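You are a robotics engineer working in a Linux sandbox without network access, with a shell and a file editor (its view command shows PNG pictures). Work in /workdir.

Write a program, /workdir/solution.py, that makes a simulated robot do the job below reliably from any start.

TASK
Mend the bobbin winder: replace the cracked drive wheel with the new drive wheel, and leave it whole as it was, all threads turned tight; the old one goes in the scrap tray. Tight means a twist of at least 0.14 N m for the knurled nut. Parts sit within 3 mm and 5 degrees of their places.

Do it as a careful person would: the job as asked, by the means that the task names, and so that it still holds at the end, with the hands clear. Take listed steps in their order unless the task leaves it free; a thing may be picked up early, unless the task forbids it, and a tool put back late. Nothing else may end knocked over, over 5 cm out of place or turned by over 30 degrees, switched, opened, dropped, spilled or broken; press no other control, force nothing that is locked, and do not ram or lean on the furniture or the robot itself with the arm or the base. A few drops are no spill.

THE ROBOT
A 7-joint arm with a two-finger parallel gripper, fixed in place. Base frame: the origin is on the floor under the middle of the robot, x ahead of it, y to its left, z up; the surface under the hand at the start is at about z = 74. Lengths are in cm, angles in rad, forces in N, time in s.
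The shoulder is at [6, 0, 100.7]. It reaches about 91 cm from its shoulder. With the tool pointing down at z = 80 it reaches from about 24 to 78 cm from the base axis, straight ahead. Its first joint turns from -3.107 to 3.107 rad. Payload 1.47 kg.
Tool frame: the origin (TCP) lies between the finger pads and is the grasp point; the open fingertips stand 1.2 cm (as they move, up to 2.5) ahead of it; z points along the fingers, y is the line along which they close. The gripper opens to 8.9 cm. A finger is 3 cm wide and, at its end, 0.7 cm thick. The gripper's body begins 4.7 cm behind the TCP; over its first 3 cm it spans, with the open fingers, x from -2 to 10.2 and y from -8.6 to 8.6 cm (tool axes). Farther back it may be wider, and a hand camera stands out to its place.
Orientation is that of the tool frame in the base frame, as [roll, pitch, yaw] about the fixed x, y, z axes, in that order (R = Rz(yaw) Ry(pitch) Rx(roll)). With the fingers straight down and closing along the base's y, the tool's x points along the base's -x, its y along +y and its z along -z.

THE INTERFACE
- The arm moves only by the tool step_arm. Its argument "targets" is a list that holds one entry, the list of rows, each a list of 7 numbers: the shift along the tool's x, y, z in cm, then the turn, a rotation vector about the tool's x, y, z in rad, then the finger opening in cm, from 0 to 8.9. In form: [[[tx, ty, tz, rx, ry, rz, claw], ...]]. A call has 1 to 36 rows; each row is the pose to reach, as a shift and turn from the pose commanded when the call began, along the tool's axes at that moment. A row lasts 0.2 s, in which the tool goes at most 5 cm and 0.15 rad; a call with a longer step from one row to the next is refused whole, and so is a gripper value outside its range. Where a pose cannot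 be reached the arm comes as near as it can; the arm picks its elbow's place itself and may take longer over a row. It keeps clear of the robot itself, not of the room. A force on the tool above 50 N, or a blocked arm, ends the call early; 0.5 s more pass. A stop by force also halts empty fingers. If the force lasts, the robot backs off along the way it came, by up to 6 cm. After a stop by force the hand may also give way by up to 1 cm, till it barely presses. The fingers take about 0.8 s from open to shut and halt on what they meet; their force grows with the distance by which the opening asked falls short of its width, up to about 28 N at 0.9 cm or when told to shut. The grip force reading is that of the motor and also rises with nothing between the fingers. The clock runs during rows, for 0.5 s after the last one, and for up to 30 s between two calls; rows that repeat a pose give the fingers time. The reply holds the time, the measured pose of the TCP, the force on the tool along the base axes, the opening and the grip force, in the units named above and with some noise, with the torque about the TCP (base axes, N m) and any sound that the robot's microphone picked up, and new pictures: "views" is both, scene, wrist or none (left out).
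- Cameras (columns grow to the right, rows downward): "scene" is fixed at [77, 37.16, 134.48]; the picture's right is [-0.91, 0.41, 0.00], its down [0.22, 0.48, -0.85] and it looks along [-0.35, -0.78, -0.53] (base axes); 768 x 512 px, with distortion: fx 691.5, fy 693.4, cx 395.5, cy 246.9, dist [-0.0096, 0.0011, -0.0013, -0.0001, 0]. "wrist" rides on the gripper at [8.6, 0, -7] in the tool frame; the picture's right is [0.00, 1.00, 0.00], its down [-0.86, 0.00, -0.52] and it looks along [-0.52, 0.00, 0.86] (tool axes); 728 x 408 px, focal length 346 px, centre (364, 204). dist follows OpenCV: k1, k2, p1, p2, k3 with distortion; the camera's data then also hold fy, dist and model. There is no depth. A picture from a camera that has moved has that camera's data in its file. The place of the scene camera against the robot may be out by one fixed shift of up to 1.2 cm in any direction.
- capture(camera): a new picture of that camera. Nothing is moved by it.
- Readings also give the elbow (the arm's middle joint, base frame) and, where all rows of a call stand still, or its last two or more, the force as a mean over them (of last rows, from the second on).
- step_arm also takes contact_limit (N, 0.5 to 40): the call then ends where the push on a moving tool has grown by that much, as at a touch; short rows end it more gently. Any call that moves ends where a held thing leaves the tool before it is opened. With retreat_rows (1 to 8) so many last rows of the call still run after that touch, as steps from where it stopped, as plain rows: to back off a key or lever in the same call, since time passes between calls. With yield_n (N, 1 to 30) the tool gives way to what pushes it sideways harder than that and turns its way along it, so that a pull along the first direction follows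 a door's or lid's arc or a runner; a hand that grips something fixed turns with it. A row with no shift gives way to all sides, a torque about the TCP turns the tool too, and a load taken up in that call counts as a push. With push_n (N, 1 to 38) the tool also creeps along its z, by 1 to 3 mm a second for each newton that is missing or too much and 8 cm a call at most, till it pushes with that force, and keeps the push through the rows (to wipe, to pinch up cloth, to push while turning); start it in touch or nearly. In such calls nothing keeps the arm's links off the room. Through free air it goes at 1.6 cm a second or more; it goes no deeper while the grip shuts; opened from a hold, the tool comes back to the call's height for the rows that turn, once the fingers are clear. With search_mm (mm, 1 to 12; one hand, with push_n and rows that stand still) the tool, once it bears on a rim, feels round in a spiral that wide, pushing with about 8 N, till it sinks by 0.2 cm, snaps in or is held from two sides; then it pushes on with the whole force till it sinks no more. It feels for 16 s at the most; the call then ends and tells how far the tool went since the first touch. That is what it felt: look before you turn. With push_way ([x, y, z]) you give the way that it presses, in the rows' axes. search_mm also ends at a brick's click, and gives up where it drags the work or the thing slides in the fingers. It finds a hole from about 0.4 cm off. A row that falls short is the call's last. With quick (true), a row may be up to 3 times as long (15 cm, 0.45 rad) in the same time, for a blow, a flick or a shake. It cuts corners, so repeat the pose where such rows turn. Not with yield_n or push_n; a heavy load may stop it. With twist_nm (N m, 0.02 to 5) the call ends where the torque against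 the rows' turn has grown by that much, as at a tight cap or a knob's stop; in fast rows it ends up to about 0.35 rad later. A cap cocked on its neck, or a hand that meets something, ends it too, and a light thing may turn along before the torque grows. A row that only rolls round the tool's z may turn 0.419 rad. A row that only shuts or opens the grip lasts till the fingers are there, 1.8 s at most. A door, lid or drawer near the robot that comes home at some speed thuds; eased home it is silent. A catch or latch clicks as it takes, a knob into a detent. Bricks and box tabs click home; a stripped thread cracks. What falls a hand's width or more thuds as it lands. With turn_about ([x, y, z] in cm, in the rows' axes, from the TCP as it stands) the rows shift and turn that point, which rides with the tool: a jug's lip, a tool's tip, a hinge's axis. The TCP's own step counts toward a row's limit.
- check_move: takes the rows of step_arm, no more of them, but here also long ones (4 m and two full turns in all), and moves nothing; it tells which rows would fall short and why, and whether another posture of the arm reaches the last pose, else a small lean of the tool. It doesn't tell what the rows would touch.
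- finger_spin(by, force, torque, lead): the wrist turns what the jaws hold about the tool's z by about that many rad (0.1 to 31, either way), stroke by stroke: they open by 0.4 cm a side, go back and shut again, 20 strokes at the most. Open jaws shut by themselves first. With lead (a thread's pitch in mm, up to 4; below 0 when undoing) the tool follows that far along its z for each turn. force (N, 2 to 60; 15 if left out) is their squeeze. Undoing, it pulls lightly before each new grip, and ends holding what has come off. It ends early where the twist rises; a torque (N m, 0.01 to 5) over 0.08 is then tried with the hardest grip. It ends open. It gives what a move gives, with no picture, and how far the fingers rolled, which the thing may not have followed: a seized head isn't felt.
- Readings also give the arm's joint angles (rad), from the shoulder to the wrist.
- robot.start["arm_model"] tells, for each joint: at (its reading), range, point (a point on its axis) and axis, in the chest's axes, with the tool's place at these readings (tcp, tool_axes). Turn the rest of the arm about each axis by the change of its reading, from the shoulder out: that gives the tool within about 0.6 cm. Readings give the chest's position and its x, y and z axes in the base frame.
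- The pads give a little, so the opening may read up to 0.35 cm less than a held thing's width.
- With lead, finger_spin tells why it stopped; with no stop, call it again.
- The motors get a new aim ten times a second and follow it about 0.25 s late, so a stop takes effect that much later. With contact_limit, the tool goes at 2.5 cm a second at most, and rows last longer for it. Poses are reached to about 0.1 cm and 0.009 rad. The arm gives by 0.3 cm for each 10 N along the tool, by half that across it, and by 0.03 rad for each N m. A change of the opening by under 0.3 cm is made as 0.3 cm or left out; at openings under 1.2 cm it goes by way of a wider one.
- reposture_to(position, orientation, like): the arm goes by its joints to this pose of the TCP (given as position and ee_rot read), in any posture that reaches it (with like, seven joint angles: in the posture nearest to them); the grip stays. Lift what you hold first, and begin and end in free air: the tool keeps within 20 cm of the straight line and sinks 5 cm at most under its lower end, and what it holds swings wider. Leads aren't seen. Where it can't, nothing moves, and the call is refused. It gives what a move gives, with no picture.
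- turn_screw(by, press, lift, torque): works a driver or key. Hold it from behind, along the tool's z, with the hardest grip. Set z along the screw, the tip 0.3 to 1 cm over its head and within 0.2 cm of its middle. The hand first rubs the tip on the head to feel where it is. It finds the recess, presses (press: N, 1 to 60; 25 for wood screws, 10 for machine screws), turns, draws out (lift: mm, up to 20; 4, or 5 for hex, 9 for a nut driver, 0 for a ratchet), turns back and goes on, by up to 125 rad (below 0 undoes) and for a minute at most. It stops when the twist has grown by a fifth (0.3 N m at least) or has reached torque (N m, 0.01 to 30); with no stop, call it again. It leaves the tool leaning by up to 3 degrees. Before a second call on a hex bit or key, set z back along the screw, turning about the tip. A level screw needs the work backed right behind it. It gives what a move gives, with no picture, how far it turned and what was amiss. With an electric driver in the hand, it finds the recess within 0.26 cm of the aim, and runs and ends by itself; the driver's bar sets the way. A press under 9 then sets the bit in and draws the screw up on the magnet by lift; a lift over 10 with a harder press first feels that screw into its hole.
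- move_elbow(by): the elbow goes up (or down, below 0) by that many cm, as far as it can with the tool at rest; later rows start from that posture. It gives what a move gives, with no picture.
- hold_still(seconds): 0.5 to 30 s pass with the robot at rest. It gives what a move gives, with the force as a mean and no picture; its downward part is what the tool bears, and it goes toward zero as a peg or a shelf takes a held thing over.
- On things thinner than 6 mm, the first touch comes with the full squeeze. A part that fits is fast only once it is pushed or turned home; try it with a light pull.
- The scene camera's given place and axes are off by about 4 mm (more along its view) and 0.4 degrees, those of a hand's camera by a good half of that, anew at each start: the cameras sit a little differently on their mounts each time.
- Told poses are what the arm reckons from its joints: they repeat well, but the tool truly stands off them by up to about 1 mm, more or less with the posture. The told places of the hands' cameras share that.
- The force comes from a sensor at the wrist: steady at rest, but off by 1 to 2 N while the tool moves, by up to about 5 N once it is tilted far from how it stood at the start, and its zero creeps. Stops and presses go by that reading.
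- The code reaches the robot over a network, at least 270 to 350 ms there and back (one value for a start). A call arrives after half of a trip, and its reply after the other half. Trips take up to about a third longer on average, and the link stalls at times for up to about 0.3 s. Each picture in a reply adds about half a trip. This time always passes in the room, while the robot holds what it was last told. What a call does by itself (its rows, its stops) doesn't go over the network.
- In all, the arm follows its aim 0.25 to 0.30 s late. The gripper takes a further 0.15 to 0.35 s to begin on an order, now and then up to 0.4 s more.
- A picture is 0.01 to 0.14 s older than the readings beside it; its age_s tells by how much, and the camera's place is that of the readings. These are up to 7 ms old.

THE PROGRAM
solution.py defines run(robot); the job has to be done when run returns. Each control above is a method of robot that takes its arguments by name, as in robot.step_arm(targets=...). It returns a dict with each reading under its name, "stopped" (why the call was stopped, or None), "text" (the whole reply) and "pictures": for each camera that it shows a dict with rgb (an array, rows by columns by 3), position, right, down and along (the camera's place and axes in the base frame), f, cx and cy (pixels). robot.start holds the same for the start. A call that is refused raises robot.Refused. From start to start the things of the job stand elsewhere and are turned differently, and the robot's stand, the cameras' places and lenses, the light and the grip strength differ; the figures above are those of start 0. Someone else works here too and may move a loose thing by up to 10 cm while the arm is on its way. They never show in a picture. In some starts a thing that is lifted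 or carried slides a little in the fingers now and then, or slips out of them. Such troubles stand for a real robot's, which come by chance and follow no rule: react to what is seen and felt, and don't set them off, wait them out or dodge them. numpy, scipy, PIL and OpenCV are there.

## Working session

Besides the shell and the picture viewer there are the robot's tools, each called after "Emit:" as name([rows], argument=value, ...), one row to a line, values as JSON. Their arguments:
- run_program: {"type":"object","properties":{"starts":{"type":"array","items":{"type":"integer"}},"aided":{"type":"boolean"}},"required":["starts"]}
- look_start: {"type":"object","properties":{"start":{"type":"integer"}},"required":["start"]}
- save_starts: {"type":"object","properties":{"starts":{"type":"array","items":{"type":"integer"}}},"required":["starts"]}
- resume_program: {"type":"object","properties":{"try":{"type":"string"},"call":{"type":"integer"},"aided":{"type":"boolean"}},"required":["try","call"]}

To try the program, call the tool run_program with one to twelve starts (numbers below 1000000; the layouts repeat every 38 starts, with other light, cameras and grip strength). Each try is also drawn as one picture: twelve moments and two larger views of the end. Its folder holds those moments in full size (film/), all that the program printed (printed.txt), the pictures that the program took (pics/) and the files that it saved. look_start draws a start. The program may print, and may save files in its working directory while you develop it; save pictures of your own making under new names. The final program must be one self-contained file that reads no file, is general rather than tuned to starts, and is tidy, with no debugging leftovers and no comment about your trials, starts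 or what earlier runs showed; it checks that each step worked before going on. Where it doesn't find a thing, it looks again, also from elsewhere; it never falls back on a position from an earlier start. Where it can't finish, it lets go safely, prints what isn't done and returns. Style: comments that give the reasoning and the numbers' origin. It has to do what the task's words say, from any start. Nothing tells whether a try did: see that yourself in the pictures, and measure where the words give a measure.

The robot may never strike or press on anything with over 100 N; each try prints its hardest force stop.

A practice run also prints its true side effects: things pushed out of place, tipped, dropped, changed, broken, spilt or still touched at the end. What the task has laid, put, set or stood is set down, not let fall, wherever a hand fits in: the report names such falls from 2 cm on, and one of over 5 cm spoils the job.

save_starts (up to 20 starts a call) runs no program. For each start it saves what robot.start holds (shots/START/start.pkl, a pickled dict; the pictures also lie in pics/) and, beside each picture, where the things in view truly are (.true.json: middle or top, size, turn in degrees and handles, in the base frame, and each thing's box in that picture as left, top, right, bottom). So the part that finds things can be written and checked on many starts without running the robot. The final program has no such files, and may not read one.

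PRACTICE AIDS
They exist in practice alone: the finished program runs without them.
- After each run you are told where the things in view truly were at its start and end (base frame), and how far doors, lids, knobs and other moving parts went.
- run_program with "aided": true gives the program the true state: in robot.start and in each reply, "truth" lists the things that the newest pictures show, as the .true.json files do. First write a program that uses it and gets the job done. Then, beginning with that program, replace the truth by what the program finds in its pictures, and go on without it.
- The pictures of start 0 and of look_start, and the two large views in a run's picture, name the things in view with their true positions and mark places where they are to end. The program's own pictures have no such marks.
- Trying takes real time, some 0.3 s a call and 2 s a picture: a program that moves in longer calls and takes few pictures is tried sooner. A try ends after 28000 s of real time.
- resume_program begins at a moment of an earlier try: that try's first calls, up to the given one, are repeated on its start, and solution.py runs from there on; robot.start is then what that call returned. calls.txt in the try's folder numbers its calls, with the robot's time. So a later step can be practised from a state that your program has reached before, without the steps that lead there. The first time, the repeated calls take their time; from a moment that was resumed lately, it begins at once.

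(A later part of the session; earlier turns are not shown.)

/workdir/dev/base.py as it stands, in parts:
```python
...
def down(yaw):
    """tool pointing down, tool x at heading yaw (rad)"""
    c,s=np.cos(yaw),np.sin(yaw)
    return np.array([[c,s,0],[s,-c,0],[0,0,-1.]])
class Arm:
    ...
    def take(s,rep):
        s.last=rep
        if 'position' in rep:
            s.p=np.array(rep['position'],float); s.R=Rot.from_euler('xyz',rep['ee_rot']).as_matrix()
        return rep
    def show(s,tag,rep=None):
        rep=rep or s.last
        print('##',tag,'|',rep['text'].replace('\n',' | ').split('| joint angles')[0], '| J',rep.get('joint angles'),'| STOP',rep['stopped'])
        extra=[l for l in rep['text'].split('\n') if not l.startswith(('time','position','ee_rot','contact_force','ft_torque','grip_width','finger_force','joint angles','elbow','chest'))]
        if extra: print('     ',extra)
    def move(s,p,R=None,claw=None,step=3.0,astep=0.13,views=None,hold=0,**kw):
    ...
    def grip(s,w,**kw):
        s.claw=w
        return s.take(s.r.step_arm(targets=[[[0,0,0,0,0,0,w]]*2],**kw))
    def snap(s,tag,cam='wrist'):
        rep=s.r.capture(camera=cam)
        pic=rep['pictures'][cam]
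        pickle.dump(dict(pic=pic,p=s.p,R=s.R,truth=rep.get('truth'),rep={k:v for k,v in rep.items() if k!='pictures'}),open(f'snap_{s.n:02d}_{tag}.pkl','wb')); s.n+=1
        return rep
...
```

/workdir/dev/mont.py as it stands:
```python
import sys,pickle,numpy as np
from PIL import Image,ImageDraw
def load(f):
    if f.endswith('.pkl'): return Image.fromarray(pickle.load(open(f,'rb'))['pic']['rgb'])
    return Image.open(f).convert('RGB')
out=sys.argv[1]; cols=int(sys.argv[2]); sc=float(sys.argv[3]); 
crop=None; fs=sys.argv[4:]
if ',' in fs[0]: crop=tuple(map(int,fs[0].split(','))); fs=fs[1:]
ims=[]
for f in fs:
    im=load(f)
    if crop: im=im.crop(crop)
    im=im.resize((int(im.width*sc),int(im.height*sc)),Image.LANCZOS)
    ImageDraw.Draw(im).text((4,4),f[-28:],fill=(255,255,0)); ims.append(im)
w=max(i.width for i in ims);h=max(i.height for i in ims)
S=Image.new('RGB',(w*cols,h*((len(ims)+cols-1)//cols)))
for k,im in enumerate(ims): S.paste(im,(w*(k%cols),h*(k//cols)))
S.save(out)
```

```bash
cd /workdir; cat > dev/pp.sh <<'E'
#!/bin/bash
# compact view of a printed.txt
grep -v "joints allow" $1/printed.txt | sed -E 's/\| J \[[^]]*\] //; s/position/p/; s/contact_force/F/; s/ft_torque/T/; s/grip_width/w/; s/finger_force/ff/; s/\| STOP None//; s/ee_rot/r/; s/the force on the tool changed.*/touch/; s/time: //'
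E
chmod +x dev/pp.sh; R=runs/006_start0; dev/pp.sh $R | head -48; ls $R | grep snap | tr '\n' ' '; python3 dev/mont.py /tmp/a.png 4 1.1 150,60,590,408 $R/snap_*
```

```text
## rolled | 209.8 | p: [49.8, -28.64, 88.5] | r: [3.142, -0.005, -2.315] | F: [0.0, -0.2, -0.1] | T: [0.06, -0.01, 0.0] | w: 2.48 | ff: 28.0  
## D | 210.9 | p: [49.79, -28.64, 87.97] | r: [3.138, 0.007, -2.363] | F: [-0.2, -0.3, 0.0] | T: [0.07, -0.05, 0.0] | w: 2.48 | ff: 28.1  
0.02 [ 0.007 -0.007 -0.03 ] [3.138, 0.007, -2.361] [-0.754, 0.278, 0.185, 1.957, -0.054, 0.916, 1.82]
0.02 [ 0.007 -0.007 -0.03 ] [3.138, 0.007, -2.361] [-0.754, 0.278, 0.185, 1.957, -0.054, 0.916, 1.82]
0.02 [ 0.007 -0.007 -0.03 ] [3.138, 0.007, -2.361] [-0.754, 0.278, 0.185, 1.957, -0.054, 0.916, 1.82]
0.02 [ 0.007 -0.007 -0.03 ] [3.138, 0.007, -2.361] [-0.754, 0.278, 0.185, 1.957, -0.054, 0.916, 1.82]
0.02 [ 0.007 -0.007 -0.03 ] [3.138, 0.007, -2.361] [-0.754, 0.278, 0.185, 1.957, -0.054, 0.916, 1.82]
-0.02 [ 0.007 -0.007 -0.03 ] [3.138, 0.007, -2.361] [-0.754, 0.278, 0.185, 1.957, -0.054, 0.916, 1.82]
-0.02 [ 0.007 -0.007 -0.03 ] [3.138, 0.007, -2.361] [-0.754, 0.278, 0.185, 1.957, -0.054, 0.916, 1.82]
-0.02 [ 0.007 -0.007 -0.03 ] [3.138, 0.007, -2.361] [-0.754, 0.278, 0.185, 1.957, -0.054, 0.916, 1.82]
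-0.02 [ 0.007 -0.007 -0.03 ] [3.138, 0.007, -2.361] [-0.754, 0.278, 0.185, 1.957, -0.054, 0.916, 1.82]
-0.02 [ 0.007 -0.007 -0.03 ] [3.138, 0.007, -2.361] [-0.754, 0.278, 0.185, 1.957, -0.054, 0.916, 1.82]
0.05 [ 0.007 -0.007 -0.03 ] [3.138, 0.007, -2.361] [-0.754, 0.278, 0.185, 1.957, -0.054, 0.916, 1.82]
0.05 [ 0.007 -0.007 -0.03 ] [3.138, 0.007, -2.361] [-0.754, 0.278, 0.185, 1.957, -0.054, 0.916, 1.82]
0.05 [ 0.098 -0.057 -0.041] [3.138, 0.007, -2.363] [-0.756, 0.278, 0.183, 1.955, -0.054, 0.916, 1.819]
-0.05 [ 0.084 -0.057 -0.041] [3.138, 0.007, -2.362] [-0.756, 0.278, 0.185, 1.955, -0.054, 0.916, 1.819]
-0.05 [-0.007 -0.007 -0.02 ] [3.138, 0.007, -2.362] [-0.754, 0.278, 0.185, 1.957, -0.054, 0.915, 1.82]
-0.05 [ 0.007 -0.021 -0.03 ] [3.138, 0.007, -2.362] [-0.754, 0.278, 0.185, 1.957, -0.054, 0.915, 1.82]
0 [ 0.007 -0.021 -0.03 ] [3.138, 0.007, -2.362] [-0.754, 0.278, 0.185, 1.957, -0.054, 0.915, 1.82]
0 [ 0.007 -0.021 -0.03 ] [3.138, 0.007, -2.362] [-0.754, 0.278, 0.185, 1.957, -0.054, 0.915, 1.82]
0 [ 0.007 -0.021 -0.03 ] [3.138, 0.007, -2.362] [-0.754, 0.278, 0.185, 1.957, -0.054, 0.915, 1.82]
## nut down | 239.2 | p: [41.97, -20.07, 76.77] | r: [3.141, -0.002, -2.355] | F: [-0.2, -0.1, 1.0] | T: [0.02, 0.0, 0.0] | w: 2.48 | ff: 27.7  | STOP stopped in row 12: touch
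[([42.0, -20.0, 74.9], 45.0, 0)]
## round old | 249.6 | p: [49.91, -28.61, 82.55] | r: [-3.141, 0.0, -2.356] | F: [-0.1, 0.0, 0.3] | T: [0.01, -0.01, 0.01] | w: 6.0 | ff: 0.1  
## grip old | 252.5 | p: [49.9, -28.6, 82.58] | r: [-3.141, 0.0, -2.356] | F: [-0.2, 0.1, 0.4] | mean force: [-0.07, 0.01, 0.3] | T: [0.01, -0.02, 0.0] | w: 4.4 | ff: 27.8  
## lift old | 254.7 | p: [49.86, -28.57, 83.26] | r: [-3.141, 0.0, -2.356] | F: [0.2, -0.2, -0.2] | T: [0.02, 0.0, 0.0] | w: 4.4 | ff: 27.7  
## lift old | 256.4 | p: [49.87, -28.56, 83.97] | r: [-3.14, 0.0, -2.356] | F: [-0.1, -0.2, -0.3] | T: [0.03, -0.01, -0.03] | w: 4.4 | ff: 27.9  
## lift old | 258.0 | p: [49.89, -28.59, 84.66] | r: [3.142, 0.0, -2.356] | F: [0.2, -0.2, -0.2] | T: [0.03, 0.03, -0.01] | w: 4.4 | ff: 27.8  
## lift old | 259.7 | p: [49.9, -28.6, 85.39] | r: [3.142, 0.0, -2.356] | F: [0.2, -0.1, -0.3] | T: [0.03, 0.03, 0.01] | w: 4.4 | ff: 28.3  
[([49.8, -28.6, 88.3], -135.0, 0)]
## in tray | 271.9 | p: [32.39, -44.8, 76.78] | r: [3.142, 0.0, -2.356] | F: [0.3, -0.1, 0.5] | T: [0.03, 0.01, 0.01] | w: 4.4 | ff: 28.2  | STOP stopped in row 24: touch
[([32.4, -44.8, 75.1], -135.0, 0)]
## round new | 289.0 | p: [51.33, -13.1, 78.52] | r: [-3.138, -0.002, -2.353] | F: [-0.1, -0.1, 0.1] | T: [0.04, -0.01, 0.0] | w: 6.48 | ff: 0.0  
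## grip new | 291.9 | p: [51.32, -13.12, 78.53] | r: [-3.14, 0.003, -2.358] | F: [0.2, 0.3, 0.1] | mean force: [0.15, 0.13, 0.21] | T: [-0.01, 0.02, 0.01] | w: 4.4 | ff: 27.8  
## lift new | 294.1 | p: [51.3, -13.12, 79.21] | r: [-3.138, 0.003, -2.358] | F: [0.0, 0.1, -0.3] | T: [-0.01, -0.01, 0.0] | w: 4.4 | ff: 27.5  
## lift new | 295.8 | p: [51.3, -13.09, 79.89] | r: [-3.14, 0.003, -2.358] | F: [0.0, -0.2, -0.4] | T: [0.05, 0.01, -0.01] | w: 4.4 | ff: 27.8  
## lift new | 297.4 | p: [51.29, -13.1, 80.65] | r: [-3.138, 0.003, -2.358] | F: [0.1, 0.0, -0.5] | T: [0.01, 0.01, 0.0] | w: 4.4 | ff: 27.4  
[([51.2, -13.2, 88.2], -73.0, 1)]
## above | 303.5 | p: [49.86, -28.52, 85.46] | r: [3.138, 0.0, -2.349] | F: [0.1, -0.2, -0.2] | T: [0.03, 0.01, 0.0] | w: 4.4 | ff: 27.5  
[([49.8, -28.6, 83.7], -73.0, 1)]
## in | 305.9 | p: [49.83, -28.65, 85.03] | r: [3.138, 0.0, -2.358] | F: [0.1, 0.2, -0.2] | T: [-0.02, 0.01, 0.0] | w: 4.4 | ff: 27.8  
## in | 307.7 | p: [49.92, -28.55, 84.55] | r: [-3.138, 0.004, -2.358] | F: [0.1, -0.1, -0.1] | T: [0.02, 0.02, 0.0] | w: 4.4 | ff: 27.4  
## in | 309.4 | p: [49.9, -28.62, 84.21] | r: [-3.136, 0.004, -2.358] | F: [0.1, -0.1, -0.3] | T: [0.01, 0.02, -0.01] | w: 4.4 | ff: 27.7  
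## in | 311.3 | p: [49.94, -28.63, 83.96] | r: [3.14, -0.007, -2.358] | F: [-0.4, 0.8, 2.1] | T: [0.04, 0.03, 0.0] | w: 4.4 | ff: 27.5  
## in | 313.4 | p: [49.92, -28.59, 83.3] | r: [3.138, 0.0, -2.35] | F: [0.2, 0.0, -0.1] | T: [0.0, 0.03, 0.0] | w: 4.4 | ff: 27.6  
## in | 315.1 | p: [49.89, -28.62, 82.95] | r: [3.138, 0.0, -2.358] | F: [0.2, -0.1, -0.4] | T: [0.02, 0.04, 0.0] | w: 4.4 | ff: 27.4  
## in | 316.8 | p: [49.88, -28.57, 82.68] | r: [-3.136, 0.004, -2.358] | F: [0.1, 0.0, -0.4] | T: [0.01, 0.02, 0.0] | w: 4.4 | ff: 28.0  
## in | 318.5 | p: [49.87, -28.55, 82.66] | r: [-3.136, 0.002, -2.358] | F: [0.1, 0.4, 0.5] | T: [0.0, 0.04, 0.0] | w: 4.4 | ff: 27.7  | STOP stopped in row 5: touch
snap_00_nut_over.pkl snap_01_nut_low.pkl snap_02_nut_rel.pkl snap_03_parked.pkl snap_04_old_over.pkl snap_05_old_over85.pkl snap_06_round_old.pkl snap_07_grip_old.pkl snap_08_old_up.pkl snap_09_old_tray.pkl snap_10_left_tray.pkl snap_11_stud90.pkl snap_12_stud86.pkl snap_13_new_over.pkl snap_14_round_new.pkl snap_15_grip_new.pkl snap_16_new_up.pkl snap_17_new_90.pkl snap_18_new_855.pkl snap_19_new_in.pkl 
```

View /tmp/a.png

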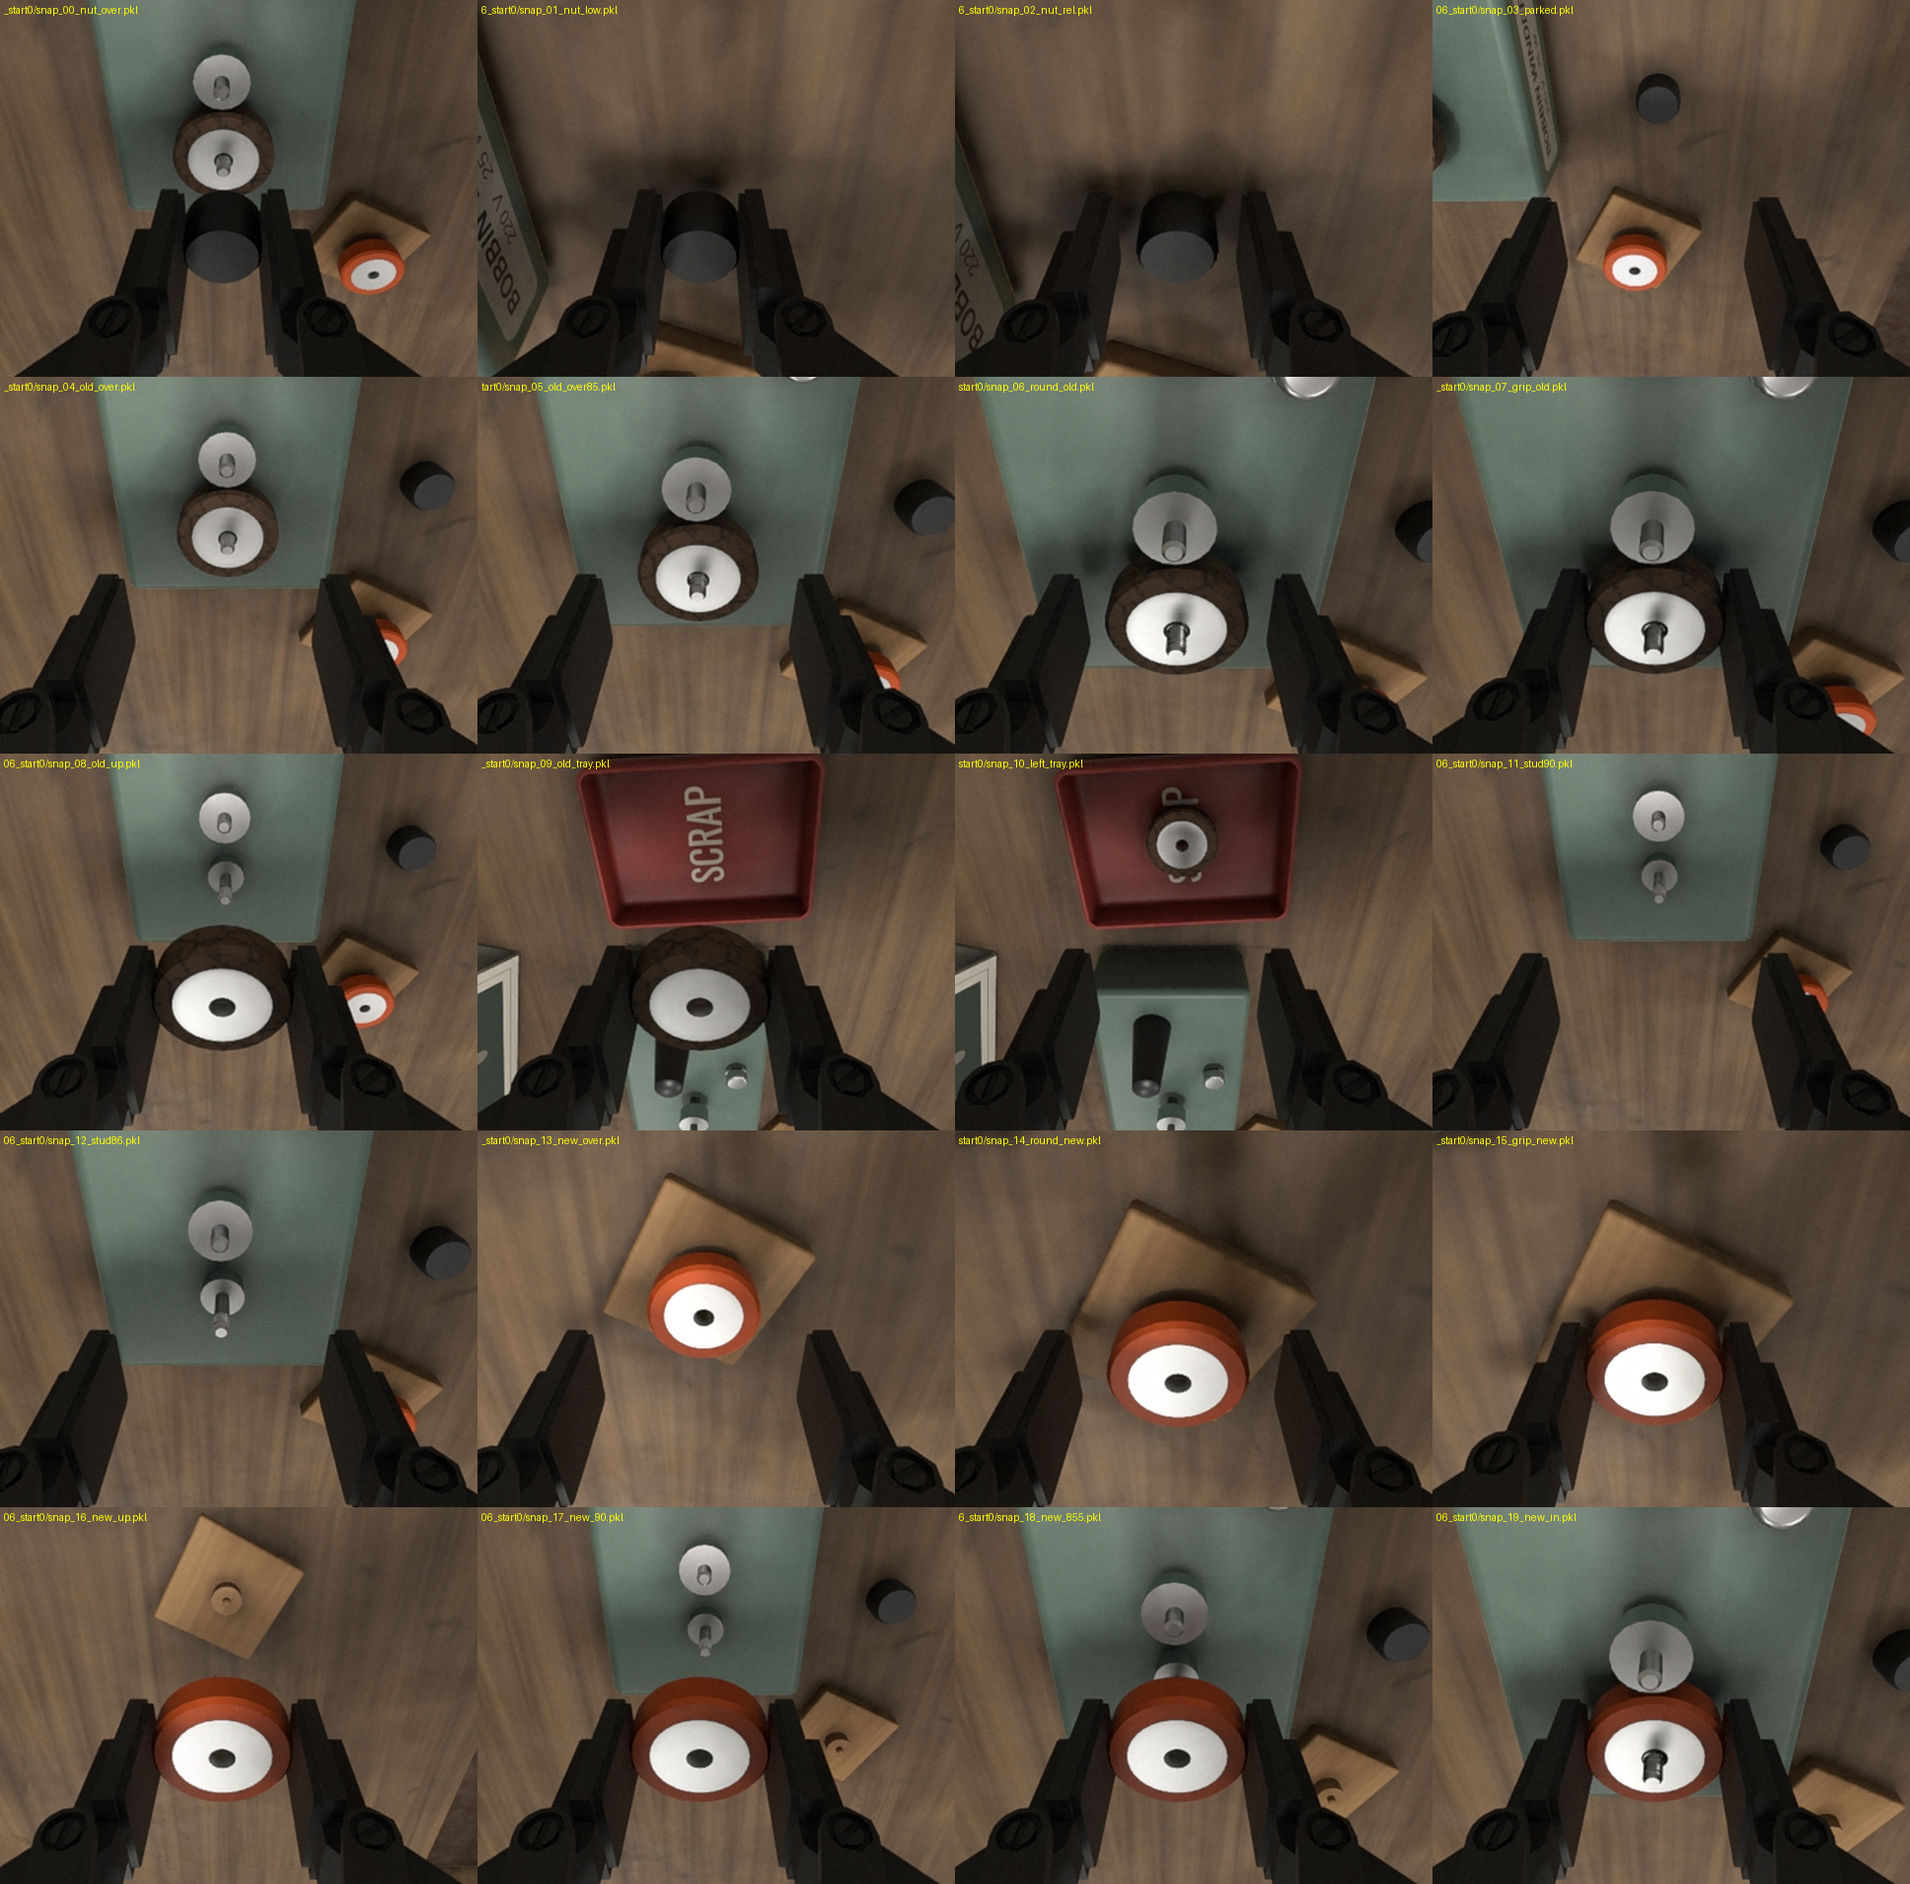

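```bash
cd /workdir; tail -3 runs/006_start0/calls.txt; cat > dev/e5.py <<'E'
def roll(a,ang,**kw):
    n=int(np.ceil(abs(ang)/0.4))
    a.take(a.r.step_arm(targets=[[[0,0,0,0,0,ang*k/n,a.claw] for k in range(1,n+1)]],**kw))
def tr(s,name): return [(t['centre'],t['yaw'],t['tilt']) for t in s['truth'] if name in t['name']]
def run(robot):
    a=Arm(robot); a.claw=0
    nut=np.array([49.9,-28.6,0]); nw=np.array([51.3,-13.1,0]); tray=np.array([32.4,-44.8,0]); D=down(np.radians(225)); Z=np.array([0,0,1.])
    park=np.array([42,-20.,0])
    a.grip(6); a.move(nut+88*Z,D); a.snap('seated')
    a.move(park+88*Z,D,claw=4.2); a.move(park+80*Z,D); a.snap('nut80'); a.move(park+76.9*Z,D,step=0.4,contact_limit=5); a.grip(0); a.show('grip')
    a.move(park+88*Z,D); a.move(nut+88*Z,D); a.move(nut+86*Z,D); print(tr(a.snap('nut_over'),'nut'))
    a.move(nut+84*Z,D,step=0.1,contact_limit=4); a.show('touch'); print(tr(a.snap('nut_touch'),'nut'))
    a.take(robot.step_arm(targets=[[[0,0,0,0,0,0,0]]*8],push_n=5)); a.show('push'); print(tr(a.snap('nut_push'),'nut'))
    for k in range(6):
        r=a.take(robot.finger_spin(by=12.0 if k else 3,force=15,torque=0.2,lead=1.0)); a.show('spin'); print(tr(a.snap('spin'),'nut'))
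        if r['stopped']: break
E
cat dev/base.py dev/e5.py > solution.py
```

```text
94 316.8 s step_arm
95 318.5 s step_arm
96 318.8 s capture
```

Emit:
resume_program(try="runs/006_start0", call=96, aided=true)

```text
start 0: the program ran to its end; ended at 522 s after 24 calls; force stops 0; side effects: none; picture: runs/007_start0/film.png
truly, at the start (base frame, cm): new drive wheel middle [51.3, -13.1, 76.8], turned -73.0 degrees; knurled nut middle [49.9, -28.6, 82.5], turned -135.0 degrees; cracked drive wheel middle [49.9, -28.6, 80.9], turned -135.0 degrees; winder scrap top [32.4, -44.8, 74.4], turned -132.0 degrees; scrap tray middle [32.4, -44.8, 75.5], turned -132.0 degrees; bobbin winder middle [46.3, -32.2, 79.0], turned -135.0 degrees
truly, at the end (base frame, cm): new drive wheel middle [49.9, -28.7, 80.9], turned -74.0 degrees; knurled nut middle [49.9, -28.6, 82.5], turned -10.0 degrees; cracked drive wheel middle [32.4, -44.8, 75.1], turned -135.0 degrees; winder scrap top [32.4, -44.8, 74.4], turned -132.0 degrees; bobbin winder middle [46.4, -32.2, 79.0], turned -135.0 degrees; peg block middle [51.3, -13.1, 75.3], turned -163.0 degrees; scrap tray middle [32.4, -44.8, 75.5], turned -132.0 degrees; leaflet middle [72.1, -46.2, 87.3], turned -150.0 degrees
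ow lies on the row's line, as far along as the tool got
      ["joints allow a turn about the tool's z of: [1.396, -5.411]", "stopped in row 11: the force on the tool changed by as much as was asked; the commanded pose now lies on the row's line, as far along as the tool got"]
[([50.0, -28.5, 83.4], 45.0, 0)]
## push | time: 341.4 | position: [50.01, -28.58, 85.45] | ee_rot: [-3.138, 0.0, -2.356] | contact_force: [-0.5, 0.5, 4.9] | mean force: [-0.57, 0.59, 4.61] | ft_torque: [0.03, 0.01, -0.01] | grip_width: 2.48 | finger_force: 28.0  | J [-0.738, 0.318, 0.175, 1.981, -0.075, 0.846, 1.833] | STOP None
      ['mean force: [-0.57, 0.59, 4.61]', "joints allow a turn about the tool's z of: [1.396, -5.411]"]
[([50.1, -28.5, 83.4], 45.0, 0)]
## spin | time: 359.0 | position: [49.98, -28.74, 85.16] | ee_rot: [3.138, 0.0, 3.025] | contact_force: [0.0, -0.2, 0.1] | mean force: [0.47, 0.02, -0.04] | ft_torque: [0.04, 0.0, -0.01] | grip_width: 3.81 | finger_force: 0.1  | J [-0.394, 0.328, -0.199, 1.976, 0.089, 0.848, 2.616] | STOP None
      ['mean force: [0.47, 0.02, -0.04]', 'fingers rolled: 3.002', 'strokes: 2']
[([49.9, -28.6, 83.1], -126.0, 0)]
## spin | time: 410.4 | position: [49.87, -28.66, 85.03] | ee_rot: [-3.133, 0.004, -2.691] | contact_force: [0.1, 0.0, 0.2] | mean force: [0.05, 0.18, 0.22] | ft_torque: [0.0, 0.03, 0.0] | grip_width: 3.88 | finger_force: 0.1  | J [-0.194, 0.34, -0.41, 1.993, 0.18, 0.834, 1.988] | STOP None
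      ['mean force: [0.05, 0.18, 0.22]', 'fingers rolled: 12.008', 'strokes: 5']
[([49.9, -28.6, 82.9], -93.0, 0)]
## spin | time: 461.7 | position: [49.84, -28.65, 84.89] | ee_rot: [-3.124, -0.007, -2.126] | contact_force: [0.0, 0.1, 0.4] | mean force: [0.01, 0.08, 0.34] | ft_torque: [0.0, 0.01, -0.01] | grip_width: 3.88 | finger_force: 0.1  | J [-0.124, 0.347, -0.483, 2.002, 0.209, 0.822, 1.403] | STOP None
      ['mean force: [0.01, 0.08, 0.34]', 'fingers rolled: 12.008', 'strokes: 5']
[([49.9, -28.6, 82.7], -58.0, 0)]
## spin | time: 521.4 | position: [49.82, -28.64, 84.88] | ee_rot: [-3.121, -0.018, -1.414] | contact_force: [0.2, 0.3, 0.2] | mean force: [0.2, 0.16, 0.24] | ft_torque: [-0.04, 0.03, 0.0] | grip_width: 3.93 | finger_force: 0.0  | J [-0.222, 0.326, -0.379, 2.018, 0.168, 0.799, 0.717] | STOP the twist at the wrist rose to the torque asked for
      ['mean force: [0.2, 0.16, 0.24]', 'fingers rolled: 11.205', 'strokes: 7', 'stopped: the twist at the wrist rose to the torque asked for']
[([49.9, -28.6, 82.5], -10.0, 0)]
```

```bash
cd /workdir; R=$(ls -d runs/* | tail -1); echo $R; dev/pp.sh $R; tail -22 $R/calls.txt | tr '\n' ';'
```

```text
runs/007_start0
## grip | 330.5 | p: [41.98, -20.04, 76.94] | r: [3.14, -0.002, -2.357] | F: [0.1, 0.0, 0.4] | mean force: [0.07, 0.06, 0.29] | T: [0.01, 0.02, 0.01] | w: 2.48 | ff: 27.4  
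[([50.0, -28.4, 84.0], 45.0, 0)]
## touch | 338.4 | p: [49.97, -28.56, 85.45] | r: [3.142, -0.002, -2.356] | F: [0.0, 0.1, 0.8] | T: [0.02, 0.0, -0.01] | w: 2.48 | ff: 28.0  | STOP stopped in row 11: touch
[([50.0, -28.5, 83.4], 45.0, 0)]
## push | 341.4 | p: [50.01, -28.58, 85.45] | r: [-3.138, 0.0, -2.356] | F: [-0.5, 0.5, 4.9] | mean force: [-0.57, 0.59, 4.61] | T: [0.03, 0.01, -0.01] | w: 2.48 | ff: 28.0  
[([50.1, -28.5, 83.4], 45.0, 0)]
## spin | 359.0 | p: [49.98, -28.74, 85.16] | r: [3.138, 0.0, 3.025] | F: [0.0, -0.2, 0.1] | mean force: [0.47, 0.02, -0.04] | T: [0.04, 0.0, -0.01] | w: 3.81 | ff: 0.1  
      ['mean force: [0.47, 0.02, -0.04]', 'fingers rolled: 3.002', 'strokes: 2']
[([49.9, -28.6, 83.1], -126.0, 0)]
## spin | 410.4 | p: [49.87, -28.66, 85.03] | r: [-3.133, 0.004, -2.691] | F: [0.1, 0.0, 0.2] | mean force: [0.05, 0.18, 0.22] | T: [0.0, 0.03, 0.0] | w: 3.88 | ff: 0.1  
      ['mean force: [0.05, 0.18, 0.22]', 'fingers rolled: 12.008', 'strokes: 5']
[([49.9, -28.6, 82.9], -93.0, 0)]
## spin | 461.7 | p: [49.84, -28.65, 84.89] | r: [-3.124, -0.007, -2.126] | F: [0.0, 0.1, 0.4] | mean force: [0.01, 0.08, 0.34] | T: [0.0, 0.01, -0.01] | w: 3.88 | ff: 0.1  
      ['mean force: [0.01, 0.08, 0.34]', 'fingers rolled: 12.008', 'strokes: 5']
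[([49.9, -28.6, 82.7], -58.0, 0)]
## spin | 521.4 | p: [49.82, -28.64, 84.88] | r: [-3.121, -0.018, -1.414] | F: [0.2, 0.3, 0.2] | mean force: [0.2, 0.16, 0.24] | T: [-0.04, 0.03, 0.0] | w: 3.93 | ff: 0.0  | STOP the twist at the wrist rose to the torque asked for
      ['mean force: [0.2, 0.16, 0.24]', 'fingers rolled: 11.205', 'strokes: 7', 'stopped: the twist at the wrist rose to the torque asked for']
[([49.9, -28.6, 82.5], -10.0, 0)]
99 322.3 s capture;100 324.2 s step_arm;101 325.6 s step_arm;102 326.0 s capture;103 328.6 s step_arm;104 330.5 s step_arm;105 332.2 s step_arm;106 333.9 s step_arm;107 334.9 s step_arm;108 335.3 s capture;109 338.4 s step_arm;110 338.7 s capture;111 341.4 s step_arm;112 341.7 s capture;113 359.0 s finger_spin;114 359.4 s capture;115 410.4 s finger_spin;116 410.7 s capture;117 461.7 s finger_spin;118 462.1 s capture;119 521.4 s finger_spin;120 521.7 s capture;
```

```bash
cd /workdir; cat > dev/e6.py <<'E'
def tr(s,name): return [(t['centre'],t['yaw'],t['tilt']) for t in s['truth'] if name in t['name']]
def run(robot):
    a=Arm(robot); a.claw=3.9
    nut=np.array([49.88,-28.62,0]); D=down(-1.414); Z=np.array([0,0,1.])
    a.move(nut+84.5*Z,D); a.take(robot.hold_still(seconds=1)); a.show('free')
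    a.grip(0); a.show('grip')
    for k in range(24):
        r=a.take(robot.step_arm(targets=[[[0,0,0,0,0,0.03,0]]*3]))
        s=robot.capture(camera='wrist') if k%2 else None
        print(k,r['ee_rot'],r['ft_torque'],r['contact_force'],r['grip_width'],[l for l in r['text'].split('\n') if 'sound' in l or 'hear' in l],s and (tr(s,'nut'),tr(s,'new'),tr(s,'bobbin')))
    print(r['text'])
E
cat dev/base.py dev/e6.py > solution.py
```

```text
(no output)
```

Emit:
resume_program(try="runs/007_start0", call=120, aided=true)

```text
start 0: the program ran to its end; ended at 568 s after 39 calls; force stops 0; side effects: winder nut is still touched; picture: runs/008_start0/film.png
truly, at the start (base frame, cm): new drive wheel middle [51.3, -13.1, 76.8], turned -73.0 degrees; knurled nut middle [49.9, -28.6, 82.5], turned -135.0 degrees; cracked drive wheel middle [49.9, -28.6, 80.9], turned -135.0 degrees; winder scrap top [32.4, -44.8, 74.4], turned -132.0 degrees; scrap tray middle [32.4, -44.8, 75.5], turned -132.0 degrees; bobbin winder middle [46.3, -32.2, 79.0], turned -135.0 degrees
truly, at the end (base frame, cm): new drive wheel middle [49.9, -28.7, 80.9], turned -74.0 degrees; knurled nut middle [49.9, -28.6, 82.5], turned -16.0 degrees; cracked drive wheel middle [32.4, -44.8, 75.1], turned -135.0 degrees; winder scrap top [32.4, -44.8, 74.4], turned -132.0 degrees; bobbin winder middle [46.4, -32.2, 79.0], turned -135.0 degrees; peg block middle [51.3, -13.1, 75.3], turned -163.0 degrees; scrap tray middle [32.4, -44.8, 75.5], turned -132.0 degrees; leaflet middle [72.1, -46.2, 87.3], turned -150.0 degrees
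5.0, 0)])
8 [3.138, -0.001, -1.665] [0.0, 0.08, 0.39] [0.1, 0.0, 0.4] 2.57 [] None
9 [3.141, -0.003, -1.698] [-0.04, -0.05, 0.38] [-0.1, 0.6, 0.2] 2.57 [] ([([49.9, -28.6, 82.5], -16.0, 0)], [([49.9, -28.7, 80.9], -74.0, 0)], [([46.4, -32.2, 79.0], -135.0, 0)])
10 [-3.138, -0.006, -1.732] [-0.05, 0.05, 0.38] [0.5, 0.3, 0.2] 2.57 [] None
11 [-3.138, -0.005, -1.756] [-0.05, 0.04, 0.31] [0.3, 0.8, 0.6] 2.6 [] ([([49.9, -28.6, 82.5], -16.0, 0)], [([49.9, -28.7, 80.9], -74.0, 0)], [([46.4, -32.2, 79.0], -135.0, 0)])
12 [3.142, -0.004, -1.789] [-0.02, 0.01, 0.32] [-0.1, 0.2, 0.4] 2.6 [] None
13 [-3.14, -0.005, -1.82] [-0.02, 0.04, 0.3] [0.3, 0.1, 0.1] 2.6 [] ([([49.9, -28.6, 82.5], -16.0, 0)], [([49.9, -28.7, 80.9], -74.0, 0)], [([46.4, -32.2, 79.0], -135.0, 0)])
14 [-3.14, -0.003, -1.852] [0.03, 0.03, 0.27] [1.1, 1.6, 0.3] 2.6 [] None
15 [-3.14, -0.004, -1.883] [-0.03, -0.03, 0.25] [0.0, 0.2, 0.5] 2.6 [] ([([49.9, -28.6, 82.5], -16.0, 0)], [([49.9, -28.7, 80.9], -74.0, 0)], [([46.4, -32.2, 79.0], -135.0, 0)])
16 [-3.136, -0.003, -1.913] [-0.02, 0.01, 0.25] [0.3, 0.6, 0.2] 2.6 [] None
17 [-3.136, -0.004, -1.946] [-0.02, 0.02, 0.21] [0.1, 0.0, 0.4] 2.57 [] ([([49.9, -28.6, 82.5], -16.0, 0)], [([49.9, -28.7, 80.9], -74.0, 0)], [([46.4, -32.2, 79.0], -135.0, 0)])
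18 [-3.14, -0.003, -1.979] [0.02, 0.02, 0.19] [-0.3, 0.3, 0.7] 2.57 [] None
19 [-3.14, -0.004, -2.004] [-0.03, 0.04, 0.18] [0.2, 0.3, 0.0] 2.57 [] ([([49.9, -28.6, 82.5], -16.0, 0)], [([49.9, -28.7, 80.9], -74.0, 0)], [([46.4, -32.2, 79.0], -135.0, 0)])
20 [-3.138, -0.004, -2.035] [0.0, 0.03, 0.14] [0.3, 0.3, 0.3] 2.57 [] None
21 [-3.138, -0.004, -2.068] [0.0, 0.03, 0.11] [0.3, 0.1, 0.5] 2.52 [] ([([49.9, -28.6, 82.5], -16.0, 0)], [([49.9, -28.7, 80.9], -74.0, 0)], [([46.4, -32.2, 79.0], -135.0, 0)])
22 [-3.137, -0.003, -2.098] [-0.01, 0.07, 0.03] [0.5, 0.3, 0.5] 2.52 [] None
23 [-3.136, -0.004, -2.124] [0.04, 0.06, 0.22] [0.4, -0.2, 0.5] 2.48 [] ([([49.9, -28.6, 82.5], -16.0, 0)], [([49.9, -28.7, 80.9], -74.0, 0)], [([46.4, -32.2, 79.0], -135.0, 0)])
time: 567.6
position: [49.92, -28.59, 84.46]
ee_rot: [-3.136, -0.004, -2.124]
contact_force: [0.4, -0.2, 0.5]
mean force: [0.37, -0.28, 0.41]
ft_torque: [0.04, 0.06, 0.22]
grip_width: 2.48
finger_force: 28.4
joint angles: [-0.12, 0.365, -0.487, 1.991, 0.223, 0.831, 1.391]
elbow: [20.41, -4.19, 126.4]
joints allow a turn about the tool's z of: [2.094, -4.712]
chest position: [-0.0, -0.01, 100.69]
chest axes: [[1.0, 0.0, 0.0], [0.0, 1.0, 0.0], [0.0, 0.0, 1.0]]
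```

```bash
cd /workdir; R=$(ls -d runs/* | tail -1); echo $R; dev/pp.sh $R | head -8
```

```text
runs/008_start0
## free | 524.8 | p: [49.91, -28.65, 84.48] | r: [3.14, -0.002, -1.413] | F: [-0.1, 0.0, 0.4] | mean force: [-0.08, -0.01, 0.45] | T: [0.0, -0.02, -0.01] | w: 3.93 | ff: 0.0  
      ['mean force: [-0.08, -0.01, 0.45]']
## grip | 526.6 | p: [49.9, -28.65, 84.48] | r: [3.138, -0.002, -1.413] | F: [-0.3, 0.0, 0.5] | mean force: [-0.18, -0.01, 0.5] | T: [0.01, 0.0, -0.04] | w: 2.48 | ff: 28.1  
0 [3.14, -0.002, -1.435] [0.04, -0.01, 0.19] [-0.4, -0.5, 0.3] 2.48 [] None
1 [3.14, -0.002, -1.463] [-0.01, 0.02, 0.2] [-0.1, -0.3, 0.2] 2.48 [] ([([49.9, -28.6, 82.5], -13.0, 0)], [([49.9, -28.7, 80.9], -74.0, 0)], [([46.4, -32.2, 79.0], -135.0, 0)])
2 [3.141, -0.002, -1.496] [0.0, 0.02, 0.22] [-0.2, -0.2, 0.1] 2.48 [] None
3 [-3.142, -0.002, -1.524] [0.01, 0.06, 0.31] [0.3, -0.2, 0.2] 2.48 [] ([([49.9, -28.6, 82.5], -16.0, 0)], [([49.9, -28.7, 80.9], -74.0, 0)], [([46.4, -32.2, 79.0], -135.0, 0)])
4 [-3.142, -0.002, -1.55] [-0.03, 0.03, 0.48] [-0.4, 0.4, 0.5] 2.48 [] None
```

```bash
cd /workdir; python3 - <<'E'
import pickle,glob,numpy as np
from scipy.spatial.transform import Rotation as Rot
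for f in sorted(glob.glob('runs/006_start0/snap*'))+sorted(glob.glob('runs/003_start0/snap*')):
    d=pickle.load(open(f,'rb')); w=d['pic']; R=d['R']
    C=np.array([w['right'],w['down'],w['along']]).T
    print(f[-20:],np.round(R.T@(w['position']-d['p']),3),np.round(R.T@w['along'],4),np.round(R.T@w['right'],4),w['age_s'])
E
```

```text
snap_00_nut_over.pkl [ 8.521 -0.047 -7.05 ] [-5.154e-01  1.000e-04  8.569e-01] [1.1e-03 1.0e+00 5.0e-04] 0.101
/snap_01_nut_low.pkl [ 8.549  0.014 -7.053] [-5.168e-01 -1.000e-04  8.561e-01] [1.1e-03 1.0e+00 7.0e-04] 0.105
/snap_02_nut_rel.pkl [ 8.521 -0.028 -7.013] [-5.168e-01 -1.000e-04  8.561e-01] [8.e-04 1.e+00 6.e-04] 0.112
0/snap_03_parked.pkl [ 8.499 -0.052 -6.97 ] [-5.160e-01  4.000e-04  8.566e-01] [ 4.e-04  1.e+00 -1.e-04] 0.116
snap_04_old_over.pkl [ 8.549e+00  6.000e-03 -7.040e+00] [-0.5162 -0.0016  0.8565] [0.     1.0001 0.0019] 0.12
ap_05_old_over85.pkl [ 8.542  0.026 -6.96 ] [-5.162e-01  7.000e-04  8.565e-01] [-2.e-04  1.e+00 -9.e-04] 0.104
nap_06_round_old.pkl [ 8.535 -0.01  -7.02 ] [-5.160e-01  4.000e-04  8.566e-01] [ 2.e-04  1.e+00 -5.e-04] 0.105
snap_07_grip_old.pkl [ 8.521 -0.024 -7.01 ] [-0.516  -0.      0.8565] [3.0000e-04 1.0001e+00 1.0000e-04] 0.133
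0/snap_08_old_up.pkl [ 8.521 -0.065 -7.02 ] [-5.160e-01 -3.000e-04  8.565e-01] [1.e-04 1.e+00 4.e-04] 0.116
snap_09_old_tray.pkl [ 8.542e+00 -1.000e-03 -7.010e+00] [-5.163e-01  1.000e-04  8.565e-01] [-1.e-04  1.e+00 -2.e-04] 0.117
nap_10_left_tray.pkl [ 8.556 -0.009 -6.99 ] [-0.5163  0.0011  0.8565] [ 5.e-04  1.e+00 -1.e-03] 0.12
0/snap_11_stud90.pkl [ 8.521  0.026 -7.013] [-5.175e-01  8.000e-04  8.557e-01] [ 4.e-04  1.e+00 -7.e-04] 0.121
0/snap_12_stud86.pkl [ 8.506e+00 -8.000e-03 -7.020e+00] [-5.160e-01  1.000e-04  8.565e-01] [8.e-04 1.e+00 3.e-04] 0.117
snap_13_new_over.pkl [ 8.521 -0.034 -7.053] [-5.162e-01 -1.000e-04  8.565e-01] [3.e-04 1.e+00 3.e-04] 0.133
nap_14_round_new.pkl [ 8.535e+00 -5.000e-03 -7.043e+00] [-0.5156  0.      0.8568] [3.e-04 1.e+00 2.e-04] 0.133
snap_15_grip_new.pkl [ 8.528  0.009 -7.046] [-5.160e-01 -7.000e-04  8.567e-01] [5.0e-04 1.0e+00 1.1e-03] 0.107
0/snap_16_new_up.pkl [ 8.492 -0.054 -7.04 ] [-5.164e-01 -8.000e-04  8.563e-01] [7.0e-04 1.0e+00 1.4e-03] 0.106
0/snap_17_new_90.pkl [ 8.528  0.051 -7.035] [-5.142e-01 -3.000e-04  8.578e-01] [7.0000e-04 1.0001e+00 8.0000e-04] 0.132
/snap_18_new_855.pkl [ 8.564e+00 -5.000e-03 -6.990e+00] [-0.5159  0.0013  0.8566] [ 1.0e-04  1.0e+00 -1.4e-03] 0.104
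0/snap_19_new_in.pkl [ 8.542 -0.054 -6.977] [-5.160e-01  8.000e-04  8.565e-01] [-4.0e-04  1.0e+00 -1.1e-03] 0.127
rt0/snap_00_over.pkl [ 8.556  0.026 -7.024] [-0.5197  0.0026  0.8543] [ 3.8e-03  1.0e+00 -8.0e-04] 0.107
art0/snap_01_n92.pkl [ 8.584  0.03  -7.023] [-5.178e-01 -1.000e-04  8.555e-01] [0.0013 1.     0.001 ] 0.11
art0/snap_02_n87.pkl [ 8.556  0.086 -7.044] [-5.176e-01  6.000e-04  8.556e-01] [1.3e-03 1.0e+00 1.0e-04] 0.123
/snap_03_n87_-90.pkl [ 8.56   0.065 -7.036] [-0.5152  0.0009  0.8571] [1.9e-03 1.0e+00 2.0e-04] 0.103
/snap_04_n87_-45.pkl [ 8.558  0.061 -7.02 ] [-5.173e-01 -7.000e-04  8.557e-01] [1.e-04 1.e+00 9.e-04] 0.133
0/snap_05_n87_45.pkl [ 8.504  0.06  -7.003] [-0.5171 -0.0028  0.856 ] [-0.0027  1.      0.0015] 0.109
0/snap_06_n87_90.pkl [ 8.57   0.017 -7.041] [-0.516   0.0014  0.8566] [ 1.7e-03  1.0e+00 -5.0e-04] 0.11
art0/snap_07_w92.pkl [ 8.478e+00  6.000e-03 -7.017e+00] [-5.157e-01  1.000e-04  8.568e-01] [1.2e-03 1.0e+00 5.0e-04] 0.111
art0/snap_08_w81.pkl [ 8.55   0.087 -7.007] [-0.5186 -0.0013  0.855 ] [9.e-04 1.e+00 2.e-03] 0.115
art0/snap_09_w86.pkl [ 8.57   0.062 -6.99 ] [-0.5191  0.0009  0.8547] [ 1.e-04  1.e+00 -9.e-04] 0.11
t0/snap_10_ready.pkl [ 8.564  0.044 -6.997] [-0.5167 -0.      0.8561] [5.e-04 1.e+00 3.e-04] 0.112
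```

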